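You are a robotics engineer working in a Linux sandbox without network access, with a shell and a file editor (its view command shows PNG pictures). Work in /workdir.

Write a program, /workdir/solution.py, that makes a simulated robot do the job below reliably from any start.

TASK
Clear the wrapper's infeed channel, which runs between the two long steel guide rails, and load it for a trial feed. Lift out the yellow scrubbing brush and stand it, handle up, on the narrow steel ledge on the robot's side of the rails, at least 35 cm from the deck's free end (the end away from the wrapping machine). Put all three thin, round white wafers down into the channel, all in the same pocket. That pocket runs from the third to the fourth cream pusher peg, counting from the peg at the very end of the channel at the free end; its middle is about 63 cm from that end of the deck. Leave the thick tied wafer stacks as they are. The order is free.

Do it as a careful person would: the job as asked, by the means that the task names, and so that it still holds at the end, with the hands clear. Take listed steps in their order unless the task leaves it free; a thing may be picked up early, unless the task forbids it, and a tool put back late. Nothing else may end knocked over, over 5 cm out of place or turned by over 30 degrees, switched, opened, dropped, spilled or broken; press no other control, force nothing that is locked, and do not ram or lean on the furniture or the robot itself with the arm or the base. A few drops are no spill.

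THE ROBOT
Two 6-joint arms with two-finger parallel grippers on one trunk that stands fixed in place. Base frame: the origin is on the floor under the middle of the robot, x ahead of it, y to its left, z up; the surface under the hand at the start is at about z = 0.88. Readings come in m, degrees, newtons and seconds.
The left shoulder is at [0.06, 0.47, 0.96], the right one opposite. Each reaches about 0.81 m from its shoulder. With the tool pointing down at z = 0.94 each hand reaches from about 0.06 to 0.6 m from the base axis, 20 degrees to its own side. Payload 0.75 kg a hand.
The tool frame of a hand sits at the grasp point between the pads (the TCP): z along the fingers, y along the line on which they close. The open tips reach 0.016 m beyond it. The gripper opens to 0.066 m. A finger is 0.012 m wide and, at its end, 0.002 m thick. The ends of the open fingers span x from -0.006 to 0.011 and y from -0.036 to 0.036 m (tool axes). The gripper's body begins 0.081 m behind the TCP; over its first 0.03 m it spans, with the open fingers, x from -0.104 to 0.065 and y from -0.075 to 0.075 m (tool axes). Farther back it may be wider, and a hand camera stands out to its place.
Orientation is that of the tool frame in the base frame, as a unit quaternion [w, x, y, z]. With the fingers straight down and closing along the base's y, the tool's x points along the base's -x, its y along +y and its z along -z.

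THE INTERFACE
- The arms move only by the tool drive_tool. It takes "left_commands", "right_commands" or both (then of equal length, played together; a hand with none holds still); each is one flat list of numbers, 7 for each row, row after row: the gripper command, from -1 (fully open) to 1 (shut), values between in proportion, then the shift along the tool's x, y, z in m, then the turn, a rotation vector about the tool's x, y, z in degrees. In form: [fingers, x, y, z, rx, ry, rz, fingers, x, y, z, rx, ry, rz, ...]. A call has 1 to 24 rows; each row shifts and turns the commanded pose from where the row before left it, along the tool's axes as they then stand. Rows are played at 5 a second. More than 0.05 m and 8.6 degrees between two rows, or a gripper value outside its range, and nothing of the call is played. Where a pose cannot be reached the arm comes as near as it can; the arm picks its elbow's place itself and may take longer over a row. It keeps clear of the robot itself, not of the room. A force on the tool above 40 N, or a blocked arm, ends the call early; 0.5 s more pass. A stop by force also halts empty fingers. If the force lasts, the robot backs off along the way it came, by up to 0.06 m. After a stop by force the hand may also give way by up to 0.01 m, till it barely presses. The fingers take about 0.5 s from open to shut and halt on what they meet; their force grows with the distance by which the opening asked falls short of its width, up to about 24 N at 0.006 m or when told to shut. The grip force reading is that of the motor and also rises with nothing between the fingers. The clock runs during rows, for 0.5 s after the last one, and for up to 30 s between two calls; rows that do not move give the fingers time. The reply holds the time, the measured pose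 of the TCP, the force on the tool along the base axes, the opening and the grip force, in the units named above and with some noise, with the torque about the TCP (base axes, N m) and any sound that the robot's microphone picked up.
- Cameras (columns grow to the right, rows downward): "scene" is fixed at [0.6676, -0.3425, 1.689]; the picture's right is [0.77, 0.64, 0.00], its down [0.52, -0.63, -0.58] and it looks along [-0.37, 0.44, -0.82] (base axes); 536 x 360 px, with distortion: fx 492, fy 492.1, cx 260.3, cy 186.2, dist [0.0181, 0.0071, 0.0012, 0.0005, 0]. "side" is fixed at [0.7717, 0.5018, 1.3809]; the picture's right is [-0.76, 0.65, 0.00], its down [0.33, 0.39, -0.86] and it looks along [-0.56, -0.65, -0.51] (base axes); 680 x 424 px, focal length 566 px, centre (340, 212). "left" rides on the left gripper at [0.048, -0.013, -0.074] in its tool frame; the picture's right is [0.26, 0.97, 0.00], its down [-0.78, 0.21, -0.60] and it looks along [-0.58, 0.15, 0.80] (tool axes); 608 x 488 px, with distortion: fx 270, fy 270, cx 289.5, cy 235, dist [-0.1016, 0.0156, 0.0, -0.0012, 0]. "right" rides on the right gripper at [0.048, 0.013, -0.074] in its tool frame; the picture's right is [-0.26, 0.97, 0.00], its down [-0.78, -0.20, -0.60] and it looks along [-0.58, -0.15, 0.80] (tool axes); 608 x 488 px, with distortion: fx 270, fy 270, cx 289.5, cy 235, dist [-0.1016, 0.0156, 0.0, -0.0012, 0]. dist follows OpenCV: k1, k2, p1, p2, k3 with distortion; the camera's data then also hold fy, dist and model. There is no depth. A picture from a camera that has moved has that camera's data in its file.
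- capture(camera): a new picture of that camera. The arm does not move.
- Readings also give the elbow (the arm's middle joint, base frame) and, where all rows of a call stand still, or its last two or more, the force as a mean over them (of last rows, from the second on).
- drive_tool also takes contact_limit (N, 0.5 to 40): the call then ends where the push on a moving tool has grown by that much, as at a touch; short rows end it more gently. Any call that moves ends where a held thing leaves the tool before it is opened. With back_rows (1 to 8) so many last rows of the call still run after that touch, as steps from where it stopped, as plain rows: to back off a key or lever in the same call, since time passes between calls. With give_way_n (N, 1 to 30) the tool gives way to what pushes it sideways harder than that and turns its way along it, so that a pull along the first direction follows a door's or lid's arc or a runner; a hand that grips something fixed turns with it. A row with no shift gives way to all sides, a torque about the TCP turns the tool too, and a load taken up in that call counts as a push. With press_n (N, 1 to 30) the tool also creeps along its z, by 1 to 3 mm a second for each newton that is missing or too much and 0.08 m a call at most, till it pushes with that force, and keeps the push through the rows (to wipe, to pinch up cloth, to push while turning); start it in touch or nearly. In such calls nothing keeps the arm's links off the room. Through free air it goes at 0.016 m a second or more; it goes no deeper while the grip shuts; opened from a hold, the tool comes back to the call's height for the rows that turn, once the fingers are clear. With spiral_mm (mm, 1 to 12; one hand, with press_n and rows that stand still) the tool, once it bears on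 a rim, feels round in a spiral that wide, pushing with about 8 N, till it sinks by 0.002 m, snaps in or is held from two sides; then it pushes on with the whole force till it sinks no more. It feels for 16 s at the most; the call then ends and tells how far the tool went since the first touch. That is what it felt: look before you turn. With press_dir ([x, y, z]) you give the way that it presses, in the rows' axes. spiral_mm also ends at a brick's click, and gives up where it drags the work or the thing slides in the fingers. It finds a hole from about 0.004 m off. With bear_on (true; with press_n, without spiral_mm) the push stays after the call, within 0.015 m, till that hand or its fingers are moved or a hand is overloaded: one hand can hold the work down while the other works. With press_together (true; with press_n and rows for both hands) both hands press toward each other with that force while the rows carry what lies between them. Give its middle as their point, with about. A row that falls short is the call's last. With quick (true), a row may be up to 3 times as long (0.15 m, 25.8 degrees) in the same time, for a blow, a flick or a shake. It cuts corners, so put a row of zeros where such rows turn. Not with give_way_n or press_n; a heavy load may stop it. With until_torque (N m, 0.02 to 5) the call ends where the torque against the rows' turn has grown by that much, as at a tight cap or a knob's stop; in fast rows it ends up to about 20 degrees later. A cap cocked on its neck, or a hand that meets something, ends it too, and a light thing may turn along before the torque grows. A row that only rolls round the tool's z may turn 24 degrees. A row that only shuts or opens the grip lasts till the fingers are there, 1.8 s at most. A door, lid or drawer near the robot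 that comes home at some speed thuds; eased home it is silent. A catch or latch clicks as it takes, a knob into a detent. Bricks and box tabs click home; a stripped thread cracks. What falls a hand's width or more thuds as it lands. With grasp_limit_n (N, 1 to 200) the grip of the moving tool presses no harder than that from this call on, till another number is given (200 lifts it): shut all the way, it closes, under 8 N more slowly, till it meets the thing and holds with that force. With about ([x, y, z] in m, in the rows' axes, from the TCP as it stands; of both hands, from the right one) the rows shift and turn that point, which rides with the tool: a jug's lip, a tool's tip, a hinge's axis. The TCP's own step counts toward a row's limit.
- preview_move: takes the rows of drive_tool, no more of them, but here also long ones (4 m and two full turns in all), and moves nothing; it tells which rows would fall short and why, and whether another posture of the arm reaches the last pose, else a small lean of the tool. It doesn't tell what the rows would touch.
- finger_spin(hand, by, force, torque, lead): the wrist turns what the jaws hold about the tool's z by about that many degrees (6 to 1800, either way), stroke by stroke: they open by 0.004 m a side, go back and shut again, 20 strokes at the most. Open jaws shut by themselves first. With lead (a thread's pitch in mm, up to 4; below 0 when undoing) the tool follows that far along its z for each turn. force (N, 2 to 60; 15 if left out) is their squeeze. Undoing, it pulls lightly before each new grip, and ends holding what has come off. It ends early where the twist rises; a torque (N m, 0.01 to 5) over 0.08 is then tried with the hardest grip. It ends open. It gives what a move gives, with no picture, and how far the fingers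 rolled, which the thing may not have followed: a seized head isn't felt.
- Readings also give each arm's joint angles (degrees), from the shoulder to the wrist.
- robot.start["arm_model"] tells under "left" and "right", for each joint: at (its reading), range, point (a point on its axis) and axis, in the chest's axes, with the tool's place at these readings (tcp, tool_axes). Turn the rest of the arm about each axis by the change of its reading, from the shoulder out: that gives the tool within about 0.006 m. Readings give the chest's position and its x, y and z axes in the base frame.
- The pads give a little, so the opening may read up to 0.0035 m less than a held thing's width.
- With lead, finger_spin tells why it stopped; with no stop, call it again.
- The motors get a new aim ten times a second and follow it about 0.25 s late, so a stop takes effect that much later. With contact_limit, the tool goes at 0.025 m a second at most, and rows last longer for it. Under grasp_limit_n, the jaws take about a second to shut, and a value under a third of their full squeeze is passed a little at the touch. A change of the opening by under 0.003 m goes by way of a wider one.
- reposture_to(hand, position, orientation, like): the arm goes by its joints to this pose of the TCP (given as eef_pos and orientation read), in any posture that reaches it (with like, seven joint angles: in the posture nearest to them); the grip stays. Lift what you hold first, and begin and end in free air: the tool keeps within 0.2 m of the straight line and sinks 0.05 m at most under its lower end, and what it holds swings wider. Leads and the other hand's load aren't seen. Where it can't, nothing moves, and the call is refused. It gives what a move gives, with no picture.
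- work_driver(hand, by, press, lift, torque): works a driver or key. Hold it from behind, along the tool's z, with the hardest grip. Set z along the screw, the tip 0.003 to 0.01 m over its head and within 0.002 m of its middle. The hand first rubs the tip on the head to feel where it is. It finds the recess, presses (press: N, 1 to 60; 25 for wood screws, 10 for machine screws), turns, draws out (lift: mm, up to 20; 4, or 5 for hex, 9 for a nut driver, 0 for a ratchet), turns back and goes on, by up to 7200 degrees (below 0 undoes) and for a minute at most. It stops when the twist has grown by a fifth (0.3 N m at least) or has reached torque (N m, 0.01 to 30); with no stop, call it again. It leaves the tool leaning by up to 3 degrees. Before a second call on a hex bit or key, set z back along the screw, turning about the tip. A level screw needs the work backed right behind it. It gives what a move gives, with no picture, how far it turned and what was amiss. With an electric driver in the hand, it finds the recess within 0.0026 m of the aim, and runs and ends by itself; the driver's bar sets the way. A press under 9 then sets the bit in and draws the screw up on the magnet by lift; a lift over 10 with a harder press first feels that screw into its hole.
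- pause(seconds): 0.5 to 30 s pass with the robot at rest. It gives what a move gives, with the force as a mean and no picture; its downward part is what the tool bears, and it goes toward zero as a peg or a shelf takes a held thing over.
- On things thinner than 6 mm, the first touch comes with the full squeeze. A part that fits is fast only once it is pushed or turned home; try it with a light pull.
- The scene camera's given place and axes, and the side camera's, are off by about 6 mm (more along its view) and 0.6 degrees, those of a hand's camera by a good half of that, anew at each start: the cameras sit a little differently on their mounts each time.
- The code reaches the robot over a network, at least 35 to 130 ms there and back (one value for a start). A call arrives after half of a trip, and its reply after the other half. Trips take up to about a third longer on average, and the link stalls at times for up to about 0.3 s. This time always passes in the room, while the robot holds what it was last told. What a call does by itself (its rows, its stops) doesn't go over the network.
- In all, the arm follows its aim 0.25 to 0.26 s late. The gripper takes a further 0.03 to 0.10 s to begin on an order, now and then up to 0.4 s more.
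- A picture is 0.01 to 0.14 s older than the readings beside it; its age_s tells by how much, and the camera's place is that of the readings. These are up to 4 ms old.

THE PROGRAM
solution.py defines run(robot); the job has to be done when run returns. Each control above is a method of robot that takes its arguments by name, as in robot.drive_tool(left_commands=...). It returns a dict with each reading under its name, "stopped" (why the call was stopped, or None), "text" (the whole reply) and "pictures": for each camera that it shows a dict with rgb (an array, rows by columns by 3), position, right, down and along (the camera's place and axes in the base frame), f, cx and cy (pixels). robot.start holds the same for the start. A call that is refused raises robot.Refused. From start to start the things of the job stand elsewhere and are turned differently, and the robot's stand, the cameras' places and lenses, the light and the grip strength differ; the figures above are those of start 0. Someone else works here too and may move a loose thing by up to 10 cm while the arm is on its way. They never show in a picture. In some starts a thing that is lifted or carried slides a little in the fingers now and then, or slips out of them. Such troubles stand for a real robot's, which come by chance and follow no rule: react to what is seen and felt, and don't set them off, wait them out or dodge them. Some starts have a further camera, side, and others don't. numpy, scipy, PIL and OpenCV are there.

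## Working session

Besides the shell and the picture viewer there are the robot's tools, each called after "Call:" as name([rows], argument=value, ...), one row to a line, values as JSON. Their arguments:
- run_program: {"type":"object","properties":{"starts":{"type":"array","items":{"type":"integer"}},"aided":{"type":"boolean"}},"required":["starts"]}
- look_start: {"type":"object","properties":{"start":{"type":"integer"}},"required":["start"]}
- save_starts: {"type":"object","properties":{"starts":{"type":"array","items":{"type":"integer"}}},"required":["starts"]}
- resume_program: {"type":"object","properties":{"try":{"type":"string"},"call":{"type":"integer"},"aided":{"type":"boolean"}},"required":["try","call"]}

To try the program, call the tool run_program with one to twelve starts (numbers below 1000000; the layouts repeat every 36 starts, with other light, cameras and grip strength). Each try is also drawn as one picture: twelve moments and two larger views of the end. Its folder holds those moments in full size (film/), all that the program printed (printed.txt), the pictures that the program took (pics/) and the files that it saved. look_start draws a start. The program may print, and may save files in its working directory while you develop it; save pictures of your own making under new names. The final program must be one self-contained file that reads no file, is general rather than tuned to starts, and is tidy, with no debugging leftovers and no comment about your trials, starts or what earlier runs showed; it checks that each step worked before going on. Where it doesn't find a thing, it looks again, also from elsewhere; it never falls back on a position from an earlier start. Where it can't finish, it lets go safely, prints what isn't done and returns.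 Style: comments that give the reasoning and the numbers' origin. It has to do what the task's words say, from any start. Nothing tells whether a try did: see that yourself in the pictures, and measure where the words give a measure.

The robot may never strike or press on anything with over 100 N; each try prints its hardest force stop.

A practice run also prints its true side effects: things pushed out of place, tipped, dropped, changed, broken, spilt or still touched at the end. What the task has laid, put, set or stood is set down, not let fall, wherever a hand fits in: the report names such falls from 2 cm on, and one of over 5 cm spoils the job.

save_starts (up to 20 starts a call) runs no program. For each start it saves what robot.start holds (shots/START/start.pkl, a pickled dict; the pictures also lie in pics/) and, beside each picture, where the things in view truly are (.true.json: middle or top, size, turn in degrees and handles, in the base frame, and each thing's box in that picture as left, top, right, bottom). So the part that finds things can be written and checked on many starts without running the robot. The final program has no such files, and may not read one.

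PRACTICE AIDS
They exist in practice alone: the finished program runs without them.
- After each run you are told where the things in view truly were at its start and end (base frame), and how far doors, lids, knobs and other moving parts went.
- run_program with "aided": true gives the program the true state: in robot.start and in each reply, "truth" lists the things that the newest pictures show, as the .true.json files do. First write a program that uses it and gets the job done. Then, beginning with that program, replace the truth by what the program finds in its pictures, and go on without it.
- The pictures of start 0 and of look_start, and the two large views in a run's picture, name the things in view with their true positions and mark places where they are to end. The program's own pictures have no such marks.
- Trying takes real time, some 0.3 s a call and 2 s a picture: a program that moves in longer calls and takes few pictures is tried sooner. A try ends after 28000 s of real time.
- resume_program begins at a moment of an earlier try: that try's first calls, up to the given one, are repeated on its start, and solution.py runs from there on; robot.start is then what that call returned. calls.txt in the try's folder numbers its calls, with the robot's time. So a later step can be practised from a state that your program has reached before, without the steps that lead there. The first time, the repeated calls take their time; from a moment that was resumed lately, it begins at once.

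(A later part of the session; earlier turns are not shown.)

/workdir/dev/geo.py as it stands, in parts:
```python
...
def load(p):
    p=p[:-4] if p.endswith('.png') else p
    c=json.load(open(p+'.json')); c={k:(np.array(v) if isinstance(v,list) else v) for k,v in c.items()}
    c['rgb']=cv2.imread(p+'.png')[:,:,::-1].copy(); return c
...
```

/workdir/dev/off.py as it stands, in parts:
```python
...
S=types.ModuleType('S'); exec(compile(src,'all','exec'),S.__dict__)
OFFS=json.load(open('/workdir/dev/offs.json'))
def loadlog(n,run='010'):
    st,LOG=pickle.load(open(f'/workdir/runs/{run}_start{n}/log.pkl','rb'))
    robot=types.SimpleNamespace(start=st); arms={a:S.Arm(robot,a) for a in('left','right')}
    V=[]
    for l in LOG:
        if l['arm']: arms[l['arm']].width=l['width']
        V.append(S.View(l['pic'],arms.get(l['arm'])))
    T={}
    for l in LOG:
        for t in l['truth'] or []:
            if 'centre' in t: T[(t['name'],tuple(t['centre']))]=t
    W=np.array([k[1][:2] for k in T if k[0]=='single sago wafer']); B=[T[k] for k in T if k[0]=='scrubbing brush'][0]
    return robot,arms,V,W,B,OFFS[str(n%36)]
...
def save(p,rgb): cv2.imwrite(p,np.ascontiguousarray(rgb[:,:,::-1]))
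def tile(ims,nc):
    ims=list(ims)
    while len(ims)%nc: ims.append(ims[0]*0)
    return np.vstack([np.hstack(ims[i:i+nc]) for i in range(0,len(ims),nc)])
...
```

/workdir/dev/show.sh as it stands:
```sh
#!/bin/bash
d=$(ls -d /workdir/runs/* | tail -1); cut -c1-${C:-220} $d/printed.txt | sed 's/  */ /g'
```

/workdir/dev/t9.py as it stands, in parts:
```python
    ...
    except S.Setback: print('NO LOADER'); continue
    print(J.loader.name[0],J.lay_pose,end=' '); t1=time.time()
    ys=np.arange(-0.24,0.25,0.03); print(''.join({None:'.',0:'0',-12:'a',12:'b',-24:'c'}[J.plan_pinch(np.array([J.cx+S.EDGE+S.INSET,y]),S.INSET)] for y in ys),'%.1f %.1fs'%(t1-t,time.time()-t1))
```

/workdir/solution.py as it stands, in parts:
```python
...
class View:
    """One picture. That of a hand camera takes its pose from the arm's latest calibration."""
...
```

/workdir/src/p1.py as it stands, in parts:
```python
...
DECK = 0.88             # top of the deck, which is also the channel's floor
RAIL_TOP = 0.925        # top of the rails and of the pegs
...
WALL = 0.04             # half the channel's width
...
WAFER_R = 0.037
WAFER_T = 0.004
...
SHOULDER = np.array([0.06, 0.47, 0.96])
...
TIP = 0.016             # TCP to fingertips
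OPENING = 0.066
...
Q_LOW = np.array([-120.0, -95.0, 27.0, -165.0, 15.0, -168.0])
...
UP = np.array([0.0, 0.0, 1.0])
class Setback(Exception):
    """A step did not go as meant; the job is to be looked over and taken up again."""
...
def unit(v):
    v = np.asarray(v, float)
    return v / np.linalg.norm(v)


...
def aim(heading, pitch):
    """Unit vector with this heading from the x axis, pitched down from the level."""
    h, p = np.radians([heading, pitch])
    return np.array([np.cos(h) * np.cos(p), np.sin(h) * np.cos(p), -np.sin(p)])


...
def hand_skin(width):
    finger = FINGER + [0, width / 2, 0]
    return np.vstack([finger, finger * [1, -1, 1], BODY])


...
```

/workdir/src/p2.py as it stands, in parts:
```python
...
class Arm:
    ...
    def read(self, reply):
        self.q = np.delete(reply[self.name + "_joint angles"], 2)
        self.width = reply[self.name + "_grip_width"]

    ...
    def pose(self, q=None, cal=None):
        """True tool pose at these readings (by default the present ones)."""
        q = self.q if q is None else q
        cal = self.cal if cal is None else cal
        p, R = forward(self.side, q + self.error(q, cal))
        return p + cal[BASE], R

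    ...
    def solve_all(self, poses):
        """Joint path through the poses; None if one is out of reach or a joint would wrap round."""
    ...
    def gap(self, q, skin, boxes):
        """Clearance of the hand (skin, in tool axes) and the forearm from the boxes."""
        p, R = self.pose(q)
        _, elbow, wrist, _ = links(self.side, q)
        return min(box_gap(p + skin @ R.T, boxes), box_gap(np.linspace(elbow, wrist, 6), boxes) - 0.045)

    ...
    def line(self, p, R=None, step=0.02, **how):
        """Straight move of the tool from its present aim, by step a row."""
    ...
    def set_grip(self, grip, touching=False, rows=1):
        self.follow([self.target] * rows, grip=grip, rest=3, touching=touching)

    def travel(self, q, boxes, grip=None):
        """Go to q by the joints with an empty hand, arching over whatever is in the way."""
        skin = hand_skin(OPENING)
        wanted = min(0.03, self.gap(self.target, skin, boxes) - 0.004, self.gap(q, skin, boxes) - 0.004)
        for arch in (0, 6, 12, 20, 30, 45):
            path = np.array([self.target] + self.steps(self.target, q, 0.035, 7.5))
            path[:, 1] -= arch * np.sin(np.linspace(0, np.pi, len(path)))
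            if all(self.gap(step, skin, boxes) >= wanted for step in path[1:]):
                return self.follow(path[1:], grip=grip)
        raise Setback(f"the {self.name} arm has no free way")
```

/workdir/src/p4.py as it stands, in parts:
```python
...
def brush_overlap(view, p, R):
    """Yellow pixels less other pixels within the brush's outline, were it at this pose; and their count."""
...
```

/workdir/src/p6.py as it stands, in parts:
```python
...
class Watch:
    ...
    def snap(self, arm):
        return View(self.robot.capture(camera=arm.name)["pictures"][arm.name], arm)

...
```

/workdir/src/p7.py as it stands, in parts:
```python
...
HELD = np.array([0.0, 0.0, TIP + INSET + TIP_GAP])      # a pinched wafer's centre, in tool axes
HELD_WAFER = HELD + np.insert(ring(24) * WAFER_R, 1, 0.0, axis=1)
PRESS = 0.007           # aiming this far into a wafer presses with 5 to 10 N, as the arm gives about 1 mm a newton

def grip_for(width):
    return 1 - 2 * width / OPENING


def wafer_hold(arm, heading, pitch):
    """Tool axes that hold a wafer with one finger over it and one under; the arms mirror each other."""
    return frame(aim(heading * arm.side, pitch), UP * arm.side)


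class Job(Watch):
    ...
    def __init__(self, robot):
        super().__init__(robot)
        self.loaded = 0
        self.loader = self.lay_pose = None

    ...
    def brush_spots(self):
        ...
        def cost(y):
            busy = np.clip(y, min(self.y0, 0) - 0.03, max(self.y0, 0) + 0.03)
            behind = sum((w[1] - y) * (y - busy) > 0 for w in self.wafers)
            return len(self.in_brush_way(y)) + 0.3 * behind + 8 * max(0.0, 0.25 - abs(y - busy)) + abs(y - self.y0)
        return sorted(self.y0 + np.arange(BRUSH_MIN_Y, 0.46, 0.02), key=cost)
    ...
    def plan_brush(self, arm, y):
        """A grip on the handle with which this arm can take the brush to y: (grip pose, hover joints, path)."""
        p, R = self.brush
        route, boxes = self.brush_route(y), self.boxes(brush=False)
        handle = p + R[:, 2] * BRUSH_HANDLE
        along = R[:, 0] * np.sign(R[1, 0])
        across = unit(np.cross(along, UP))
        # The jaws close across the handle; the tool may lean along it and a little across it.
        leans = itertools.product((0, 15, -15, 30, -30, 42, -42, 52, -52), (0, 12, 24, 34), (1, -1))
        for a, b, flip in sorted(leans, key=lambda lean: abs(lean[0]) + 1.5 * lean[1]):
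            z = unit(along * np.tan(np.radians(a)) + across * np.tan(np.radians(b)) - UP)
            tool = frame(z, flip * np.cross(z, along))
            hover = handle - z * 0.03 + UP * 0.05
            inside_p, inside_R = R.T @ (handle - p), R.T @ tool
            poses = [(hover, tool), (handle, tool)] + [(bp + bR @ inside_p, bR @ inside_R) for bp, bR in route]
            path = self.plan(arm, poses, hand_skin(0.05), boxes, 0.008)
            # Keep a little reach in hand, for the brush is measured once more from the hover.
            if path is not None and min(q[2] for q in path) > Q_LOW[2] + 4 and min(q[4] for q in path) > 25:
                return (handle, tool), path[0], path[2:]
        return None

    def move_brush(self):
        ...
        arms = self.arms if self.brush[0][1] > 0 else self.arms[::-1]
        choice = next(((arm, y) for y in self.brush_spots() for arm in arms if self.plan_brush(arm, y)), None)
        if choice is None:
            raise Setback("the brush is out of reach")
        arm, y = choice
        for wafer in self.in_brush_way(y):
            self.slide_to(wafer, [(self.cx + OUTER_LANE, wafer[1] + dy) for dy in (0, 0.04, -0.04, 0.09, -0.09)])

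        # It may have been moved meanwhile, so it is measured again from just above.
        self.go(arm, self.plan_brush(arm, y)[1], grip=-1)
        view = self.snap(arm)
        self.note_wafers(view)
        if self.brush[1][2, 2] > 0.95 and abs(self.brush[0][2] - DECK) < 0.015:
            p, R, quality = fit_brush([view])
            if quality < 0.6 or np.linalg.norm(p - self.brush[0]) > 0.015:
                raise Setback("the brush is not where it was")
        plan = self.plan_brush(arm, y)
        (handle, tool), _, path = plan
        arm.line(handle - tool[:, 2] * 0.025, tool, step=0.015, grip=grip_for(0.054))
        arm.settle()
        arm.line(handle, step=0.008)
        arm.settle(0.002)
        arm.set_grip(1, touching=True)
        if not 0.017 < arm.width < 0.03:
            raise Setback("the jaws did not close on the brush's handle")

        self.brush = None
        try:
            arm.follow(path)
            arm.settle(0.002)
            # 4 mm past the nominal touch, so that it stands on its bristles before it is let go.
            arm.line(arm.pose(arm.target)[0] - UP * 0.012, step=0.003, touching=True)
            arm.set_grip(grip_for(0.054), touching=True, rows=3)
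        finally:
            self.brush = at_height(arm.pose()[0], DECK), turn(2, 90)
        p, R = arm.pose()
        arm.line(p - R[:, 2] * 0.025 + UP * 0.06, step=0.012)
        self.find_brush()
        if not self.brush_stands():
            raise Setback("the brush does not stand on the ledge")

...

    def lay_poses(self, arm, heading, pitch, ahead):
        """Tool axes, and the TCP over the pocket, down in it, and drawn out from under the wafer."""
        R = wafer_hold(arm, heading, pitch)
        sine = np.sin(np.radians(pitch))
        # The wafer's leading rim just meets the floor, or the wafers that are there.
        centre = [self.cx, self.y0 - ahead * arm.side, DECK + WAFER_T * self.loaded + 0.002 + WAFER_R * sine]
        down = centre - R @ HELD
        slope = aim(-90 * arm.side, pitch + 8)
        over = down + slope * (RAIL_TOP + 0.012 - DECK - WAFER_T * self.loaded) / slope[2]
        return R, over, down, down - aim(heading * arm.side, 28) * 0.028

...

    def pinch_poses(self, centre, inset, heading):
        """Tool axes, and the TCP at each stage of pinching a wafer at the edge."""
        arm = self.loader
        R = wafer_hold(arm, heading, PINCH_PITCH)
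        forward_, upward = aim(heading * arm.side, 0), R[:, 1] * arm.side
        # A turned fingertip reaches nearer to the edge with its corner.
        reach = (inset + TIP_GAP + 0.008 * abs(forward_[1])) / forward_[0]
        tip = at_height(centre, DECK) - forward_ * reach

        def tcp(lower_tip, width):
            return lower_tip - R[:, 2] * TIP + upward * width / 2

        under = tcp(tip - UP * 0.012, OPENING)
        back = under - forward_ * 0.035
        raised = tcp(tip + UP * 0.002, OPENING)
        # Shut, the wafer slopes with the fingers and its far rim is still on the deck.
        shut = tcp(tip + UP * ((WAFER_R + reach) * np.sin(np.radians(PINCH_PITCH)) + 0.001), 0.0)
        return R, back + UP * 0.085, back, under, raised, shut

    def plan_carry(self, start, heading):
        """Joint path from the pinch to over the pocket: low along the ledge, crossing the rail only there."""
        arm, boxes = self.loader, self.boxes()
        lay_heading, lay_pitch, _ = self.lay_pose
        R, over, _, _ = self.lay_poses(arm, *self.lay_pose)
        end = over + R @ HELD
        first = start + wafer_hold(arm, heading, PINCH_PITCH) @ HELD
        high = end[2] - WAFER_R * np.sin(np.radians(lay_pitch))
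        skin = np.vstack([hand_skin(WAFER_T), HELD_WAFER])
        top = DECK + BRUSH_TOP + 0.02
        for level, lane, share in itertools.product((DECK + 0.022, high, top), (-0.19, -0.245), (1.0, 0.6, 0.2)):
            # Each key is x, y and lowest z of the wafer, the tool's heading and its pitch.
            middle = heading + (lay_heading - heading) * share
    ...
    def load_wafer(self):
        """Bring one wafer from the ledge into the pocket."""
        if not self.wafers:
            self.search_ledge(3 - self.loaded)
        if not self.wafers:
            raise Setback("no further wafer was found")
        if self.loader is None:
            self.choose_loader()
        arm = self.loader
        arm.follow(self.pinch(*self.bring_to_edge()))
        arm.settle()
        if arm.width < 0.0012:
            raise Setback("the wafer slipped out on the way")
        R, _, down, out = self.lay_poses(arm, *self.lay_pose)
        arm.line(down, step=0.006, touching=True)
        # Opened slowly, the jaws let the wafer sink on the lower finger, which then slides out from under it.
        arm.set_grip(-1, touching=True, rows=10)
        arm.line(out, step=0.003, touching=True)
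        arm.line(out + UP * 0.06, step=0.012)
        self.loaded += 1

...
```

```bash
cd /workdir; python3 - <<'E'
s=open('src/p7.py').read()
a=s.index("    def lay_poses(self"); b=s.index("    def pinch_poses(self")
new='''    def lay_poses(self, arm, heading, pitch):
        """Tool axes, and the TCP over the pocket, down in it, drawn out from under the wafer, and clear."""
        R = wafer_hold(arm, heading, pitch)
        ahead = aim(heading * arm.side, 0)
        sine, cosine = np.sin(np.radians(pitch)), np.cos(np.radians(pitch))
        # Falling flat about its leading rim, the wafer's centre comes back toward the near wall.
        # It is led by that much, as far as the far wall allows with 3.5 mm to spare.
        room = WALL - 0.0035 - WAFER_R * np.hypot(ahead[1], ahead[0] * cosine)
        lead = np.clip(room, 0, WAFER_R * (1 - cosine) * ahead[0])
        floor = DECK + WAFER_T * self.loaded
        centre = [self.cx + lead, self.y0 - LAY_AHEAD * arm.side, floor + 0.002 + WAFER_R * sine]
        down = centre - R @ HELD
        slope = aim(-90 * arm.side, pitch + 8)
        over = down + slope * (RAIL_TOP + 0.012 - floor) / slope[2]
        out = down + [0, 0.028 * arm.side, 0.004]
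        return R, over, down, out, out - aim(heading * arm.side, 68) * 0.06

    def choose_loader(self):
        """The arm, heading, pitch and opening that let a wafer down lowest.

        The wafer sinks on the lower finger as the jaws open. The more nearly the hand points
        along the channel, the farther that finger can open down between the rails.
        """
        boxes, options = self.boxes(brush=False), []
        for arm, heading, pitch in itertools.product(self.arms, range(-80, -25, 10), range(42, 61, 3)):
            R, *stages = self.lay_poses(arm, heading, pitch)
            path = arm.solve_all([(p, R) for p in stages])
            if path is None or min(q[2] for q in path) < Q_LOW[2] + 5 or min(q[4] for q in path) < 28:
                continue
            for width in np.arange(OPENING, 0.011, -0.009):
                if all(arm.gap(q, hand_skin(width), boxes) > 0.006 for q in path[1:]):
                    lower_tip = stages[1] + R @ [0, -arm.side * width / 2, TIP]
                    # A nearly straight elbow follows badly, so it counts against a posture.
                    strain = max(0.0, 45 - min(q[2] for q in path)) * 0.0005
                    options.append((lower_tip[2] + strain, len(options), arm, heading, pitch, width))
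                    break
        if not options:
            raise Setback("the pocket is out of reach")
        self.loader, *self.lay_pose, self.lay_width = min(options)[2:]

'''
s=s[:a]+new+s[b:]
s=s.replace("PRESS = 0.007 ","LAY_AHEAD = 0.045       # a wafer is laid this far past the pocket's middle, to keep the fingers off the peg behind\nPRESS = 0.007 ")
s=s.replace("self.loader = self.lay_pose = None","self.loader = self.lay_pose = self.lay_width = None")
s=s.replace("lay_heading, lay_pitch, _ = self.lay_pose\n        R, over, _, _ =","lay_heading, lay_pitch = self.lay_pose\n        R, over, *_ =")
s=s.replace("R, _, down, out = self.lay_poses(arm, *self.lay_pose)","R, _, down, out, clear = self.lay_poses(arm, *self.lay_pose)")
s=s.replace("arm.set_grip(-1, touching=True, rows=10)","arm.set_grip(grip_for(self.lay_width), touching=True, rows=10)")
s=s.replace("arm.line(out + UP * 0.06, step=0.012)","arm.line(clear, step=0.012)")
open('src/p7.py','w').write(s)
t=open('dev/t9.py').read()
t=t.replace("print(J.loader.name[0],J.lay_pose,end=' ')","R,_,dn,*_=J.lay_poses(J.loader,*J.lay_pose); print(J.loader.name[0],J.lay_pose,'w%d tip%d'%(J.lay_width*1000,1000*((dn+R@[0,-J.loader.side*J.lay_width/2,0.016])[2]-0.88)),end=' ')")
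open('dev/t9.py','w').write(t)
E
time python3 dev/t9.py
```

```text
0 0.55 0.03 l Y 0.28 block 0 [ 0.16 -0.66 -0.73] l [-80, 45] w30 tip29 ...ca000000000000 0.3 0.7s
1 0.60 0.08 l Y 0.28 block 0 [ 0.13 -0.78 -0.61] l [-80, 45] w30 tip29 ...ca000000000000 0.3 0.8s
2 0.55 -0.02 r Y 0.20 block 0 [ 0.13  0.78 -0.61] r [-80, 45] w30 tip29 000000000000ac... 1.9 0.8s
3 0.65 0.23 l Y 0.28 block 0 [ 0.56 -0.   -0.83] l [-70, 51] w30 tip34 ....ca00000000000 0.2 1.1s
4 0.60 0.08 l Y 0.28 block 0 [ 0.13 -0.78 -0.61] l [-80, 45] w30 tip29 ...ca000000000000 0.3 0.8s
5 0.65 -0.17 r Y -0.18 block 1 [ 0.55  0.2  -0.81] r [-50, 51] w20 tip37 00000000000ac.... 0.3 0.9s
6 0.55 -0.07 r Y 0.00 block 0 [ 0.    0.67 -0.74] r [-80, 51] w57 tip26 00000000000ac.... 0.5 8.3s
7 0.65 0.23 l Y 0.28 block 0 [ 0.56 -0.   -0.83] l [-70, 51] w30 tip34 ....ca00000000000 0.2 1.1s
8 0.55 -0.07 r Y -0.18 block 1 [ 0.    0.67 -0.74] r [-80, 51] w57 tip26 000000000000ac... 0.8 1.4s
9 0.65 0.23 l Y 0.28 block 0 [ 0.56 -0.   -0.83] l [-70, 51] w30 tip34 ....ca00000000000 0.2 1.1s
10 0.65 0.23 l Y 0.28 block 0 [ 0.56 -0.   -0.83] l [-70, 51] w30 tip34 ....ca00000000000 0.1 1.0s
11 0.55 -0.07 r Y -0.18 block 1 [ 0.    0.67 -0.74] r [-80, 51] w57 tip26 000000000000ac... 0.8 1.3s
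12 0.60 -0.12 r Y -0.18 block 1 [ 0.56 -0.   -0.83] r [-80, 51] w57 tip26 000000000000a.... 0.6 1.3s
13 0.60 -0.22 r Y -0.18 block 0 [ 0.2   0.25 -0.95] r [-80, 54] w66 tip26 00000000000ac.... 0.2 1.0s
14 0.55 0.03 l Y 0.42 block 0 [ 0.16 -0.66 -0.73] l [-80, 45] w30 tip29 ...ca000000000000 0.3 0.6s
15 0.55 0.13 l Y 0.28 block 0 [-0.   -0.5  -0.87] l [-80, 51] w57 tip26 ...ca000000000000 0.1 0.6s
16 0.55 -0.07 r Y -0.18 block 1 [ 0.    0.67 -0.74] r [-80, 51] w57 tip26 000000000000ac... 0.8 1.3s
17 0.55 0.23 l Y 0.28 block 0 [-0.   -0.26 -0.97] l [-80, 57] w66 tip29 ....a000000000000 0.1 0.7s
18 0.60 -0.12 r Y -0.18 block 1 [ 0.56 -0.   -0.83] r [-80, 51] w57 tip26 000000000000a.... 0.6 1.3s
19 0.55 0.03 l Y 0.28 block 0 [ 0.16 -0.66 -0.73] l [-80, 45] w30 tip29 ...ca000000000000 0.2 0.7s
20 0.60 -0.07 r Y -0.18 block 0 [ 0.55  0.22 -0.81] r [-80, 45] w30 tip29 000000000000ac... 0.3 0.9s
21 0.60 -0.22 r Y -0.18 block 0 [ 0.2   0.25 -0.95] r [-80, 54] w66 tip26 00000000000ac.... 0.2 1.0s
22 0.55 0.03 l Y 0.28 block 0 [ 0.16 -0.66 -0.73] l [-80, 45] w30 tip29 ...ca000000000000 0.2 0.7s
23 0.60 0.18 l Y 0.28 block 0 [ 0.18 -0.49 -0.85] l [-80, 51] w57 tip26 ....a000000000000 0.2 0.9s
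24 0.55 -0.07 r Y -0.18 block 0 [ 0.01  0.67 -0.74] r [-80, 51] w57 tip26 000000000000ac... 0.5 1.3s
25 0.55 -0.17 r Y -0.18 block 1 [ 0.21 -0.   -0.98] r [-80, 51] w57 tip26 000000000000ac... 0.5 0.8s
26 0.55 0.13 l Y 0.28 block 0 [-0.   -0.5  -0.87] l [-80, 51] w57 tip26 ...ca000000000000 0.2 0.7s
27 0.55 0.03 l Y 0.28 block 0 [ 0.16 -0.66 -0.73] l [-80, 45] w30 tip29 ...ca000000000000 0.3 0.7s
28 0.55 0.13 l Y 0.28 block 0 [-0.   -0.5  -0.87] l [-80, 51] w57 tip26 ...ca000000000000 0.1 0.6s
29 0.55 -0.17 r Y 0.34 block 0 [ 0.01  0.79 -0.61] r [-80, 51] w57 tip26 000000000000ac... 0.8 0.9s
30 0.55 0.03 l Y 0.28 block 0 [ 0.16 -0.66 -0.73] l [-80, 45] w30 tip29 ...ca000000000000 0.3 0.7s
31 0.55 -0.07 r Y -0.18 block 1 [ 0.    0.67 -0.74] r [-80, 51] w57 tip26 000000000000ac... 0.8 1.4s
32 0.65 0.13 l Y 0.28 block 0 [ 0.5  -0.43 -0.75] l [-50, 51] w20 tip37 ....ca00000000000 0.1 0.9s
33 0.55 0.23 l Y 0.28 block 0 [-0.   -0.26 -0.97] l [-80, 57] w66 tip29 ....a000000000000 0.2 0.8s
34 0.70 0.28 l Y 0.28 block 0 [ 0.55 -0.22 -0.81] l [-40, 51] w11 tip40 .....ca0000000000 0.1 1.2s
35 0.55 0.03 l Y 0.28 block 0 [ 0.16 -0.66 -0.73] l [-80, 45] w30 tip29 ...ca000000000000 0.3 0.9s
real	0m55.538s
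user	0m55.590s
sys	0m0.088s
```

```bash
cd /workdir; python3 - <<'E'
s=open('src/p7.py').read()
s=s.replace("8 * max(0.0, 0.25 - abs(y - busy))","80 * max(0.0, 0.25 - abs(y - busy)) ** 2")
open('src/p7.py','w').write(s)
E
cat > dev/dbg.py <<'E'


# ======== dev only ========
import functools as _ft, pickle as _pk, time as _tm, traceback as _tb
np.set_printoptions(precision=4, suppress=True, linewidth=200)
_G = dict(depth=0, clock=0.0, n=0, job=None, views=[])
def _fmt(v):
    if isinstance(v, Arm): return v.name
    if isinstance(v, View): return 'V%d' % getattr(v, 'n', -1)
    if isinstance(v, np.ndarray): return str(v) if v.size <= 6 else '<%s>' % (v.shape,)
    if isinstance(v, (list, tuple)): return '[' + ','.join(map(_fmt, v)) + ']' if len(v) <= 4 else '[%d]' % len(v)
    if isinstance(v, float): return '%.4f' % v
    return str(v)
def _trace(cls, name, enter=True):
    f = getattr(cls, name, None)
    if f is None: return
    @_ft.wraps(f)
    def g(self, *a, **k):
        _G['job'] = self
        if enter: print('%6.1f #%d' % (_G['clock'], _G['n']), ' ' * _G['depth'] + '>' + name, *map(_fmt, a))
        _G['depth'] += 1
        try: r = f(self, *a, **k)
        finally: _G['depth'] -= 1
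        if r is not None or not enter: print('%6.1f #%d' % (_G['clock'], _G['n']), ' ' * _G['depth'] + '<' + name, _fmt(r))
        if name == 'survey':
            print('cx y0', self.cx, self.y0, 'wafers', _fmt(self.wafers)); [print(a.name, a.cal.round(3)) for a in self.arms]
            _pk.dump(([a.cal for a in self.arms], self.cx, self.y0, self.wafers), open('state.pkl', 'wb'))
        if name == 'find_brush': print('   brush', self.brush[0], self.brush[1][:, 0], self.brush[1][:, 2])
        return r
    setattr(cls, name, g)
for _n in 'survey move_brush find_brush slide bring_to_edge pinch load_wafer recover search_ledge lay put_down check_pocket check_all'.split(): _trace(Job, _n)
for _n in 'find_wafer inset'.split(): _trace(Job, _n, False)
class _Spy:
    def __init__(s, robot): s.r = robot; s.start = robot.start; s.Refused = robot.Refused; s.log = []; s.last = {}
    def truth(s, r):
        for t in r.get('truth') or []:
            if t['name'] in ('single sago wafer', 'scrubbing brush') and 'centre' in t:
                key = (t['name'], tuple(np.round(t['centre'], 3)))
                if key not in s.last: s.last[key] = 1; print('        TRUE', t['name'][-5:], np.array(t['centre']), 'tilt', t.get('tilt'), 'yaw', t.get('yaw'))
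    def drive_tool(s, **k):
        r = s.r.drive_tool(**k); _G['n'] += 1; _G['clock'] = r['clock']; s.truth(r)
        s.log.append((_G['n'], k, {a: b for a, b in r.items() if a not in ('pictures',)}))
        if r['stopped']: print('   STOP #%d' % _G['n'], r['stopped'])
        if 'sound' in r and r['sound']: print('   SOUND #%d' % _G['n'], r['sound'])
        return r
    def capture(s, **k):
        r = s.r.capture(**k); _G['n'] += 1; s.truth(r); _G['pic'] = r['pictures'][k['camera']]; return r
_init = View.__init__
def _vinit(self, picture, arm=None):
    _init(self, picture, arm); self.n = _G['n']
    _G['views'].append(dict(n=self.n, pic=picture, arm=arm and arm.name, width=arm and arm.width, level=arm and arm.white_level))
View.__init__ = _vinit
_run = run
def run(robot):
    spy = _Spy(robot)
    try: _run(spy)
    except Exception: print(_tb.format_exc())
    finally:
        _pk.dump((robot.start, _G['views'], spy.log), open('log.pkl', 'wb')); print('end %.0f s, %d calls' % (_G['clock'], _G['n']) + ' ' * 2100 + '.')
E
cat > dev/mk.sh <<'E'
#!/bin/bash
cd /workdir; cat src/p[1-9].py > solution.py; [ "$1" = final ] || cat dev/dbg.py >> solution.py; python3 -c "import ast;ast.parse(open('solution.py').read())"
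E
chmod +x dev/mk.sh; dev/mk.sh
```

```text
(no output)
```

Call:
run_program(starts=[0], aided=true)

```text
start 0: the program ran to its end; ended at 84 s after 50 calls; force stops 0; side effects: none; picture: runs/011_start0/film.png
truly, at the start (base frame, m): scrubbing brush middle [0.55, 0.022, 0.922], turned 90.0 degrees; rear ledge top [0.355, 0.32, 0.88], turned 90.0 degrees; single sago wafer middle [0.395, 0.118, 0.882], turned -166.0 degrees; tail feed pocket top [0.55, 0.027, 0.88], turned 90.0 degrees; single sago wafer middle [0.355, -0.089, 0.882], turned 59.0 degrees; single sago wafer middle [0.303, -0.206, 0.882], turned -84.0 degrees; wafer crumb middle [0.452, 0.162, 0.926], turned 95.0 degrees; chain pusher middle [0.55, -0.08, 0.882], slid to -0.0 (shut -0.104, open 0.004); chain pusher middle [0.55, -0.295, 0.882], slid to -0.0 (shut -0.104, open 0.004); chain pusher middle [0.55, 0.135, 0.882], slid to -0.0 (shut -0.104, open 0.004); chain carrier middle [0.546, -0.08, 0.794], slid to 0.0 (shut -0.46, open 1.653); chain pusher middle [0.55, 0.35, 0.882], slid to -0.0 (shut -0.104, open 0.004); chain carrier middle [0.546, 0.253, 0.794], slid to 0.0 (shut -0.793, open 1.32)
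truly, at the end (base frame, m): scrubbing brush middle [0.55, 0.022, 0.922], turned 90.0 degrees; rear ledge top [0.355, 0.32, 0.88], turned 90.0 degrees; single sago wafer middle [0.395, 0.118, 0.882], turned -166.0 degrees; tail feed pocket top [0.55, 0.027, 0.88], turned 90.0 degrees; single sago wafer middle [0.355, -0.089, 0.882], turned 59.0 degrees; single sago wafer middle [0.303, -0.206, 0.882], turned -84.0 degrees; chain pusher middle [0.55, 0.135, 0.882], slid to -0.0 (shut -0.104, open 0.004); chain pusher middle [0.55, -0.08, 0.882], slid to -0.0 (shut -0.104, open 0.004); long tied wafer stack middle [0.75, -0.02, 0.917], turned 102.0 degrees; chain carrier middle [0.546, -0.08, 0.794], slid to 0.0 (shut -0.46, open 1.653); chain carrier middle [0.546, 0.253, 0.794], slid to 0.0 (shut -0.793, open 1.32); long tied wafer stack middle [0.74, -0.19, 0.917], turned 84.0 degrees; chain pusher middle [0.55, 0.35, 0.882], slid to -0.0 (shut -0.104, open 0.004); chain pusher middle [0.55, -0.295, 0.882], slid to -0.0 (shut -0.104, open 0.004); sliding guide rail middle [0.623, 0.387, 0.903], slid to 0.0 (shut 0.0, open 0.03); fanned tied wafer stack middle [0.55, 0.404, 0.916], turned 90.0 degrees
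truly, parts that move: chain pusher slides from -104 (shut) to 4 (open) mm: -0 at the start, -0 to -0 on the way, -0 at the end; chain carrier slides from -460 (shut) to 1653 (open) mm: 0 at the start, 0 to 0 on the way, 0 at the end; chain carrier slides from -793 (shut) to 1320 (open) mm: 0 at the start, 0 to 0 on the way, 0 at the end; sliding guide rail slides from 0 (shut) to 30 (open) mm: 0 at the start, 0 to 0 on the way, 0 at the end; chain pusher slides from -95 (shut) to 13 (open) mm: -0 at the start, -0 to -0 on the way, -0 at the end; chain carrier slides from -890 (shut) to 1223 (open) mm: 0 at the start, 0 to 0 on the way, 0 at the end; tail clamp knob turns from 0 (shut) to 180 (open) degrees: 0 at the start, 0 to 0 on the way, 0 at the end
 1516, in g
    try: r = f(self, *a, **k)
             ~^^^^^^^^^^^^^^^
  File "solution.py", line 1471, in recover
    arm.line(arm.pose()[0] + UP * 0.06, step=0.012)
    ~~~~~~~~^^^^^^^^^^^^^^^^^^^^^^^^^^^^^^^^^^^^^^^
  File "solution.py", line 355, in line
    raise Setback(f"the {self.name} arm cannot reach that far")
<run_path>.Setback: the left arm cannot reach that far

end 84 s, 50 calls                                                                                                                                                                                                                                                                                                                                                                                                                                                                                                                                                                                                                                                                                                                                                                                                                                                                                                                                                                                                                                                                                                                                                                                                                                                                                   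                                                                                                                                                                                                                                                                                                                                                                                                                                                                                                                                                                                                                                                                                                                                                                                                                                                                                                 .
```

```bash
cd /workdir; dev/show.sh
```

```text
 0.0 #0 >survey
 TRUE brush [0.55 0.022 0.922] tilt 0 yaw 90.0
 TRUE wafer [0.395 0.118 0.882] tilt 0 yaw -166.0
 TRUE wafer [ 0.355 -0.089 0.882] tilt 0 yaw 59.0
 TRUE wafer [ 0.303 -0.206 0.882] tilt 0 yaw -84.0
cx y0 0.549269639014385 0.029000000000000414 wafers [[ 0.3027 -0.2049],[ 0.355 -0.0877],[0.3946 0.121 ]]
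left [ 0.907 0.081 -0.368 -3.19 1.087 1.803 -0.015 0.308 -0.041 -0.017 -0.156 -0.003 0. 0.003 0.004 -0. -0.001]
right [ 0.151 0.371 -0.511 -0.574 -0.162 2.734 -0.143 -0.345 -0.051 0.177 0.028 -0.005 -0. 0.004 -0.004 0. -0. ]
 61.8 #40 >move_brush
 61.8 #40 >find_brush
 brush [0.551 0.0227 0.88 ] [-0.0072 1. 0. ] [0. 0. 1.]
Setback: the brush is not where it was
 81.7 #49 >recover
Traceback (most recent call last):
 File "solution.py", line 1490, in run
 job.work()
 ~~~~~~~~^^
 File "solution.py", line 1478, in work
 self.move_brush()
 ~~~~~~~~~~~~~~~^^
 File "solution.py", line 1516, in g
 try: r = f(self, *a, **k)
 ~^^^^^^^^^^^^^^^
 File "solution.py", line 1163, in move_brush
 raise Setback("the brush is not where it was")
<run_path>.Setback: the brush is not where it was

During handling of the above exception, another exception occurred:

Traceback (most recent call last):
 File "solution.py", line 1550, in run
 try: _run(spy)
 ~~~~^^^^^
 File "solution.py", line 1494, in run
 job.recover()
 ~~~~~~~~~~~^^
 File "solution.py", line 1516, in g
 try: r = f(self, *a, **k)
 ~^^^^^^^^^^^^^^^
 File "solution.py", line 1471, in recover
 arm.line(arm.pose()[0] + UP * 0.06, step=0.012)
 ~~~~~~~~^^^^^^^^^^^^^^^^^^^^^^^^^^^^^^^^^^^^^^^
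 File "solution.py", line 355, in line
 raise Setback(f"the {self.name} arm cannot reach that far")
<run_path>.Setback: the left arm cannot reach that far

end 84 s, 50 calls 
```

```bash
cd /workdir; cat >> dev/off.py <<'E'
def lastrun(n=None):
    return sorted(glob.glob('/workdir/runs/*' if n is None else f'/workdir/runs/*_start{n}'))[-1]
def loadrun(d):
    if not d.startswith('/'): d=glob.glob(f'/workdir/runs/{d}_*')[0] if '_' not in d else '/workdir/runs/'+d
    st,views,log=pickle.load(open(d+'/log.pkl','rb')); J=S.Job(types.SimpleNamespace(start=st))
    try:
        cals,J.cx,J.y0,J.wafers=pickle.load(open(d+'/state.pkl','rb'))
        for a,c in zip(J.arms,cals): a.cal=c
    except FileNotFoundError: pass
    A={a.name:a for a in J.arms}; V={}
    for l in views:
        if l['arm']: A[l['arm']].width=l['width']
        V[l['n']]=S.View(l['pic'],A.get(l['arm']))
    return J,V,log
E
cat > dev/v.py <<'E'
import sys; sys.path.insert(0,'/workdir/dev')
from off import *
d=sys.argv[1]; d='/workdir/runs/'+d if d!='last' else lastrun()
st,views,log=pickle.load(open(d+'/log.pkl','rb')); ns=[l['n'] for l in views]; print(ns)
want=[ns[int(a)] if a.startswith('-') else int(a) for a in sys.argv[2:]]
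ims=[]
for n in want:
    im=np.array([l for l in views if l['n']==n][0]['pic']['rgb']); im=cv2.resize(im,(608,488)); cv2.putText(im,str(n),(5,25),0,0.8,(255,0,0),2); ims.append(im)
im=tile(ims,min(len(ims),3 if len(ims)>4 else 2))
if im.shape[1]>1500: im=cv2.resize(im,None,fx=0.8,fy=0.8,interpolation=cv2.INTER_AREA)
save('/tmp/v.png',im)
E
python3 dev/v.py last -4 -3 -2 -1
```

```text
[3, 5, 7, 9, 11, 13, 15, 17, 19, 23, 25, 27, 29, 31, 33, 35, 37, 40, 42, 44, 46, 49]
```

View /tmp/v.png

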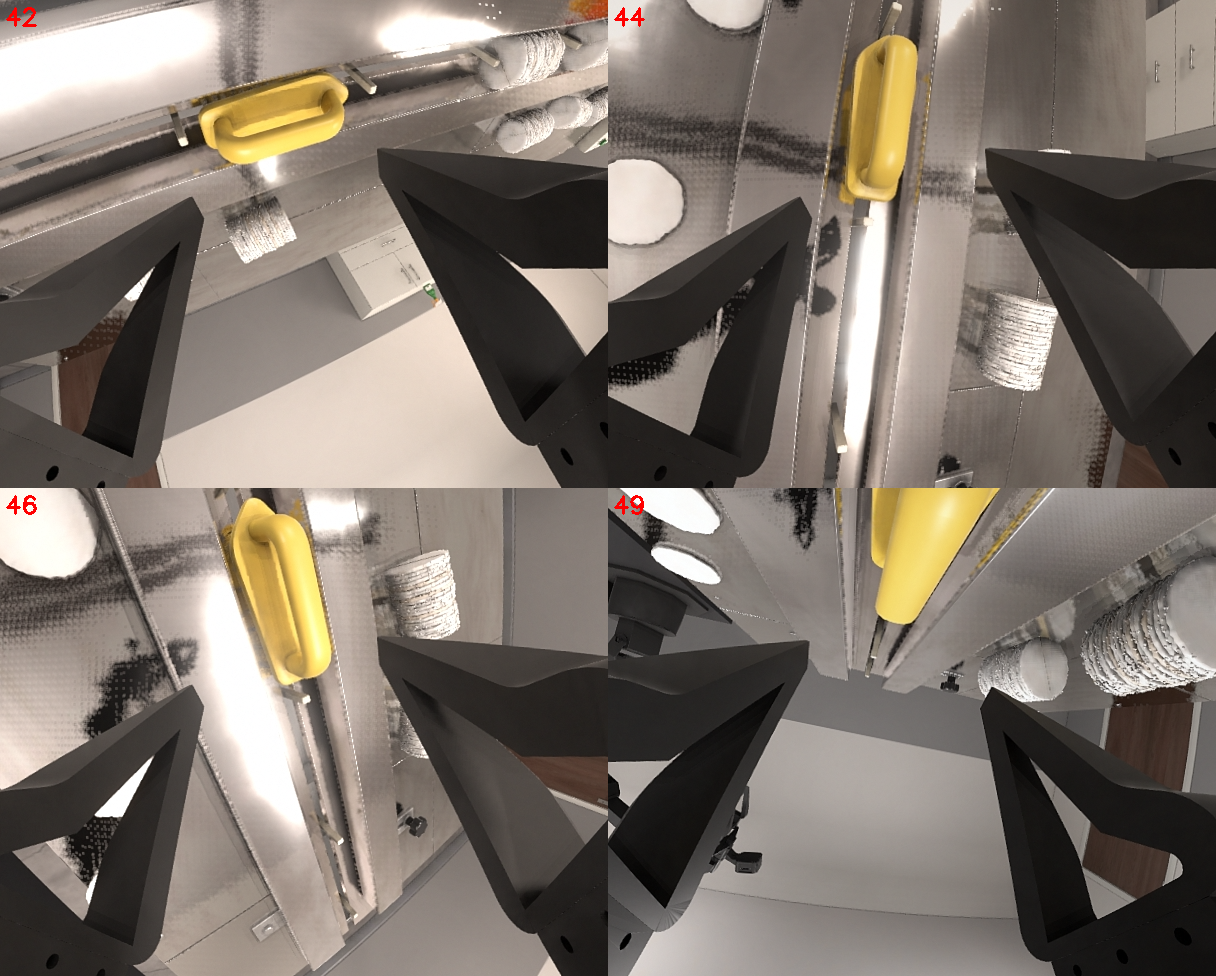

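```bash
cd /workdir; python3 - <<'E'
s=open('src/p7.py').read()
a=s.index("        # It may have been moved meanwhile"); b=s.index("        arm.line(handle - tool[:, 2] * 0.025")
s=s[:a]+'''        (handle, tool), hover, path = self.plan_brush(arm, y)
        self.go(arm, hover, grip=-1)
        # It may have been moved meanwhile, so what shows of it from here has to be where it should.
        match, count = brush_overlap(self.snap(arm), *self.brush)
        if match < 0.5 * count:
            raise Setback("the brush is not where it was")
'''+s[b:]
s=s.replace("hover = handle - z * 0.03 + UP * 0.05","hover = handle - z * 0.05 + UP * 0.02")
s=s.replace('''        p, R = arm.pose()
        arm.line(p - R[:, 2] * 0.025 + UP * 0.06, step=0.012)
''','''        arm.withdraw(self.boxes(brush=False))
''')
s=s.replace("        arm.line(arm.pose()[0] + UP * 0.06, step=0.012)\n\n    def work","        arm.withdraw(self.boxes())\n\n    def work")
open('src/p7.py','w').write(s)
s=open('src/p2.py').read()
s=s.replace('''    def travel(self''','''    def withdraw(self, boxes):
        """Draw the hand 6 cm up and back, by the straight way that leaves most room."""
        p, R = self.pose(self.target)
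        skin, options = hand_skin(self.width), []
        for back, near, length in itertools.product((0.5, 0, 1.5, 4), (0, 0.5, 1.5), (0.06, 0.035)):
            shift = unit(UP - R[:, 2] * back + unit(SHOULDER * [1, self.side, 1] - p) * near) * length
            path = self.solve_all([(p + shift * t, R) for t in (0.15, 0.3, 0.6, 1.0)])
            if path is not None:
                room = sum(min(self.gap(q, skin, boxes), 0.02) for q in path) + length - 0.004 * near
                options.append((-round(room, 3), len(options), shift))
        if options:
            self.line(p + min(options)[2], step=0.012)

    def travel(self''')
open('src/p2.py','w').write(s)
E
dev/mk.sh; python3 dev/t9.py 0 2 5 6 29 32 34
```

```text
0 0.55 0.03 l Y 0.28 block 0 [ 0.16 -0.66 -0.73] l [-80, 45] w30 tip29 ...ca000000000000 0.3 0.8s
2 0.55 -0.02 r Y 0.20 block 0 [ 0.13  0.78 -0.61] r [-80, 45] w30 tip29 000000000000ac... 1.9 0.8s
5 0.65 -0.17 r Y -0.18 block 1 [ 0.55  0.2  -0.81] r [-50, 51] w20 tip37 00000000000ac.... 0.4 1.0s
6 0.55 -0.07 r Y -0.18 block 1 [ 0.    0.67 -0.74] r [-80, 51] w57 tip26 000000000000ac... 0.6 1.4s
29 0.55 -0.17 r Y 0.34 block 0 [ 0.01  0.79 -0.61] r [-80, 51] w57 tip26 000000000000ac... 0.8 0.9s
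32 0.65 0.13 l Y 0.28 block 0 [ 0.5  -0.43 -0.75] l [-50, 51] w20 tip37 ....ca00000000000 0.1 0.9s
34 0.70 0.28 l Y 0.28 block 0 [ 0.55 -0.22 -0.81] l [-40, 51] w11 tip40 .....ca0000000000 0.1 1.1s
```

Call:
run_program(starts=[0], aided=true)

```text
start 0: the program ran to its end; ended at 442 s after 265 calls; force stops 0; side effects: none; picture: runs/012_start0/film.png
truly, at the start (base frame, m): scrubbing brush middle [0.55, 0.022, 0.922], turned 90.0 degrees; rear ledge top [0.355, 0.32, 0.88], turned 90.0 degrees; single sago wafer middle [0.395, 0.118, 0.882], turned -166.0 degrees; tail feed pocket top [0.55, 0.027, 0.88], turned 90.0 degrees; single sago wafer middle [0.355, -0.089, 0.882], turned 59.0 degrees; single sago wafer middle [0.303, -0.206, 0.882], turned -84.0 degrees; wafer crumb middle [0.452, 0.162, 0.926], turned 95.0 degrees; chain pusher middle [0.55, -0.08, 0.882], slid to -0.0 (shut -0.104, open 0.004); chain pusher middle [0.55, -0.295, 0.882], slid to -0.0 (shut -0.104, open 0.004); chain pusher middle [0.55, 0.135, 0.882], slid to -0.0 (shut -0.104, open 0.004); chain carrier middle [0.546, -0.08, 0.794], slid to 0.0 (shut -0.46, open 1.653); chain pusher middle [0.55, 0.35, 0.882], slid to -0.0 (shut -0.104, open 0.004); chain carrier middle [0.546, 0.253, 0.794], slid to 0.0 (shut -0.793, open 1.32)
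truly, at the end (base frame, m): scrubbing brush middle [0.379, 0.313, 0.922], turned 89.0 degrees; rear ledge top [0.355, 0.32, 0.88], turned 90.0 degrees; single sago wafer middle [0.547, -0.016, 0.882], turned 116.0 degrees; tail feed pocket top [0.55, 0.027, 0.88], turned 90.0 degrees; single sago wafer middle [0.548, -0.016, 0.891], turned -27.0 degrees; single sago wafer middle [0.549, -0.018, 0.887], turned -161.0 degrees; fanned tied wafer stack middle [0.55, 0.404, 0.916], turned 90.0 degrees; medium tied wafer stack middle [0.35, 0.7, 0.917], turned 90.0 degrees; long tied wafer stack middle [0.55, 0.617, 0.916], turned 90.0 degrees; chain pusher middle [0.55, 0.565, 0.882], slid to -0.0 (shut -0.104, open 0.004); chain pusher middle [0.55, -0.509, 0.873], slid to -0.0 (shut -0.095, open 0.013); chain pusher middle [0.55, 0.35, 0.882], slid to -0.0 (shut -0.104, open 0.004); sliding guide rail middle [0.623, 0.387, 0.903], slid to 0.0 (shut 0.0, open 0.03); chain pusher middle [0.55, -0.295, 0.882], slid to -0.0 (shut -0.104, open 0.004)
truly, parts that move: chain pusher slides from -104 (shut) to 4 (open) mm: -0 at the start, -0 to -0 on the way, -0 at the end; chain carrier slides from -460 (shut) to 1653 (open) mm: 0 at the start, 0 to 0 on the way, 0 at the end; chain carrier slides from -793 (shut) to 1320 (open) mm: 0 at the start, 0 to 0 on the way, 0 at the end; sliding guide rail slides from 0 (shut) to 30 (open) mm: 0 at the start, 0 to 0 on the way, 0 at the end; chain pusher slides from -95 (shut) to 13 (open) mm: -0 at the start, -0 to -0 on the way, -0 at the end; chain carrier slides from -890 (shut) to 1223 (open) mm: 0 at the start, 0 to 0 on the way, 0 at the end; tail clamp knob turns from 0 (shut) to 180 (open) degrees: 0 at the start,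 0 to 0 on the way, 0 at the end; chain carrier slides from -244 (shut) to 1868 (open) mm: 0 at the start, 0 to 0 on the way, 0 at the end
12 0.965] tilt 51 yaw -16.0
        TRUE wafer [0.549 0.011 0.964] tilt 51 yaw -16.0
        TRUE wafer [0.55  0.012 0.966] tilt 51 yaw -16.0
        TRUE wafer [0.548 0.011 0.958] tilt 51 yaw -16.0
        TRUE wafer [ 0.55  -0.02   0.921] tilt 51 yaw -16.0
        TRUE wafer [ 0.549 -0.015  0.908] tilt 27 yaw -25.0
        TRUE wafer [ 0.548 -0.016  0.891] tilt 0 yaw -27.0
end 442 s, 265 calls                                                                                                                                                                                                                                                                                                                                                                                                                                                                                                                                                                                                                                                                                                                                                                                                                                                                                                                                                                                                                                                                                                                                                                                                                                                                                                                                                                                                                                                                                                                                                                                                                                                                                                                                                                                                                                                                                                                                       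                                                                                                                                                                                                                                             .
```

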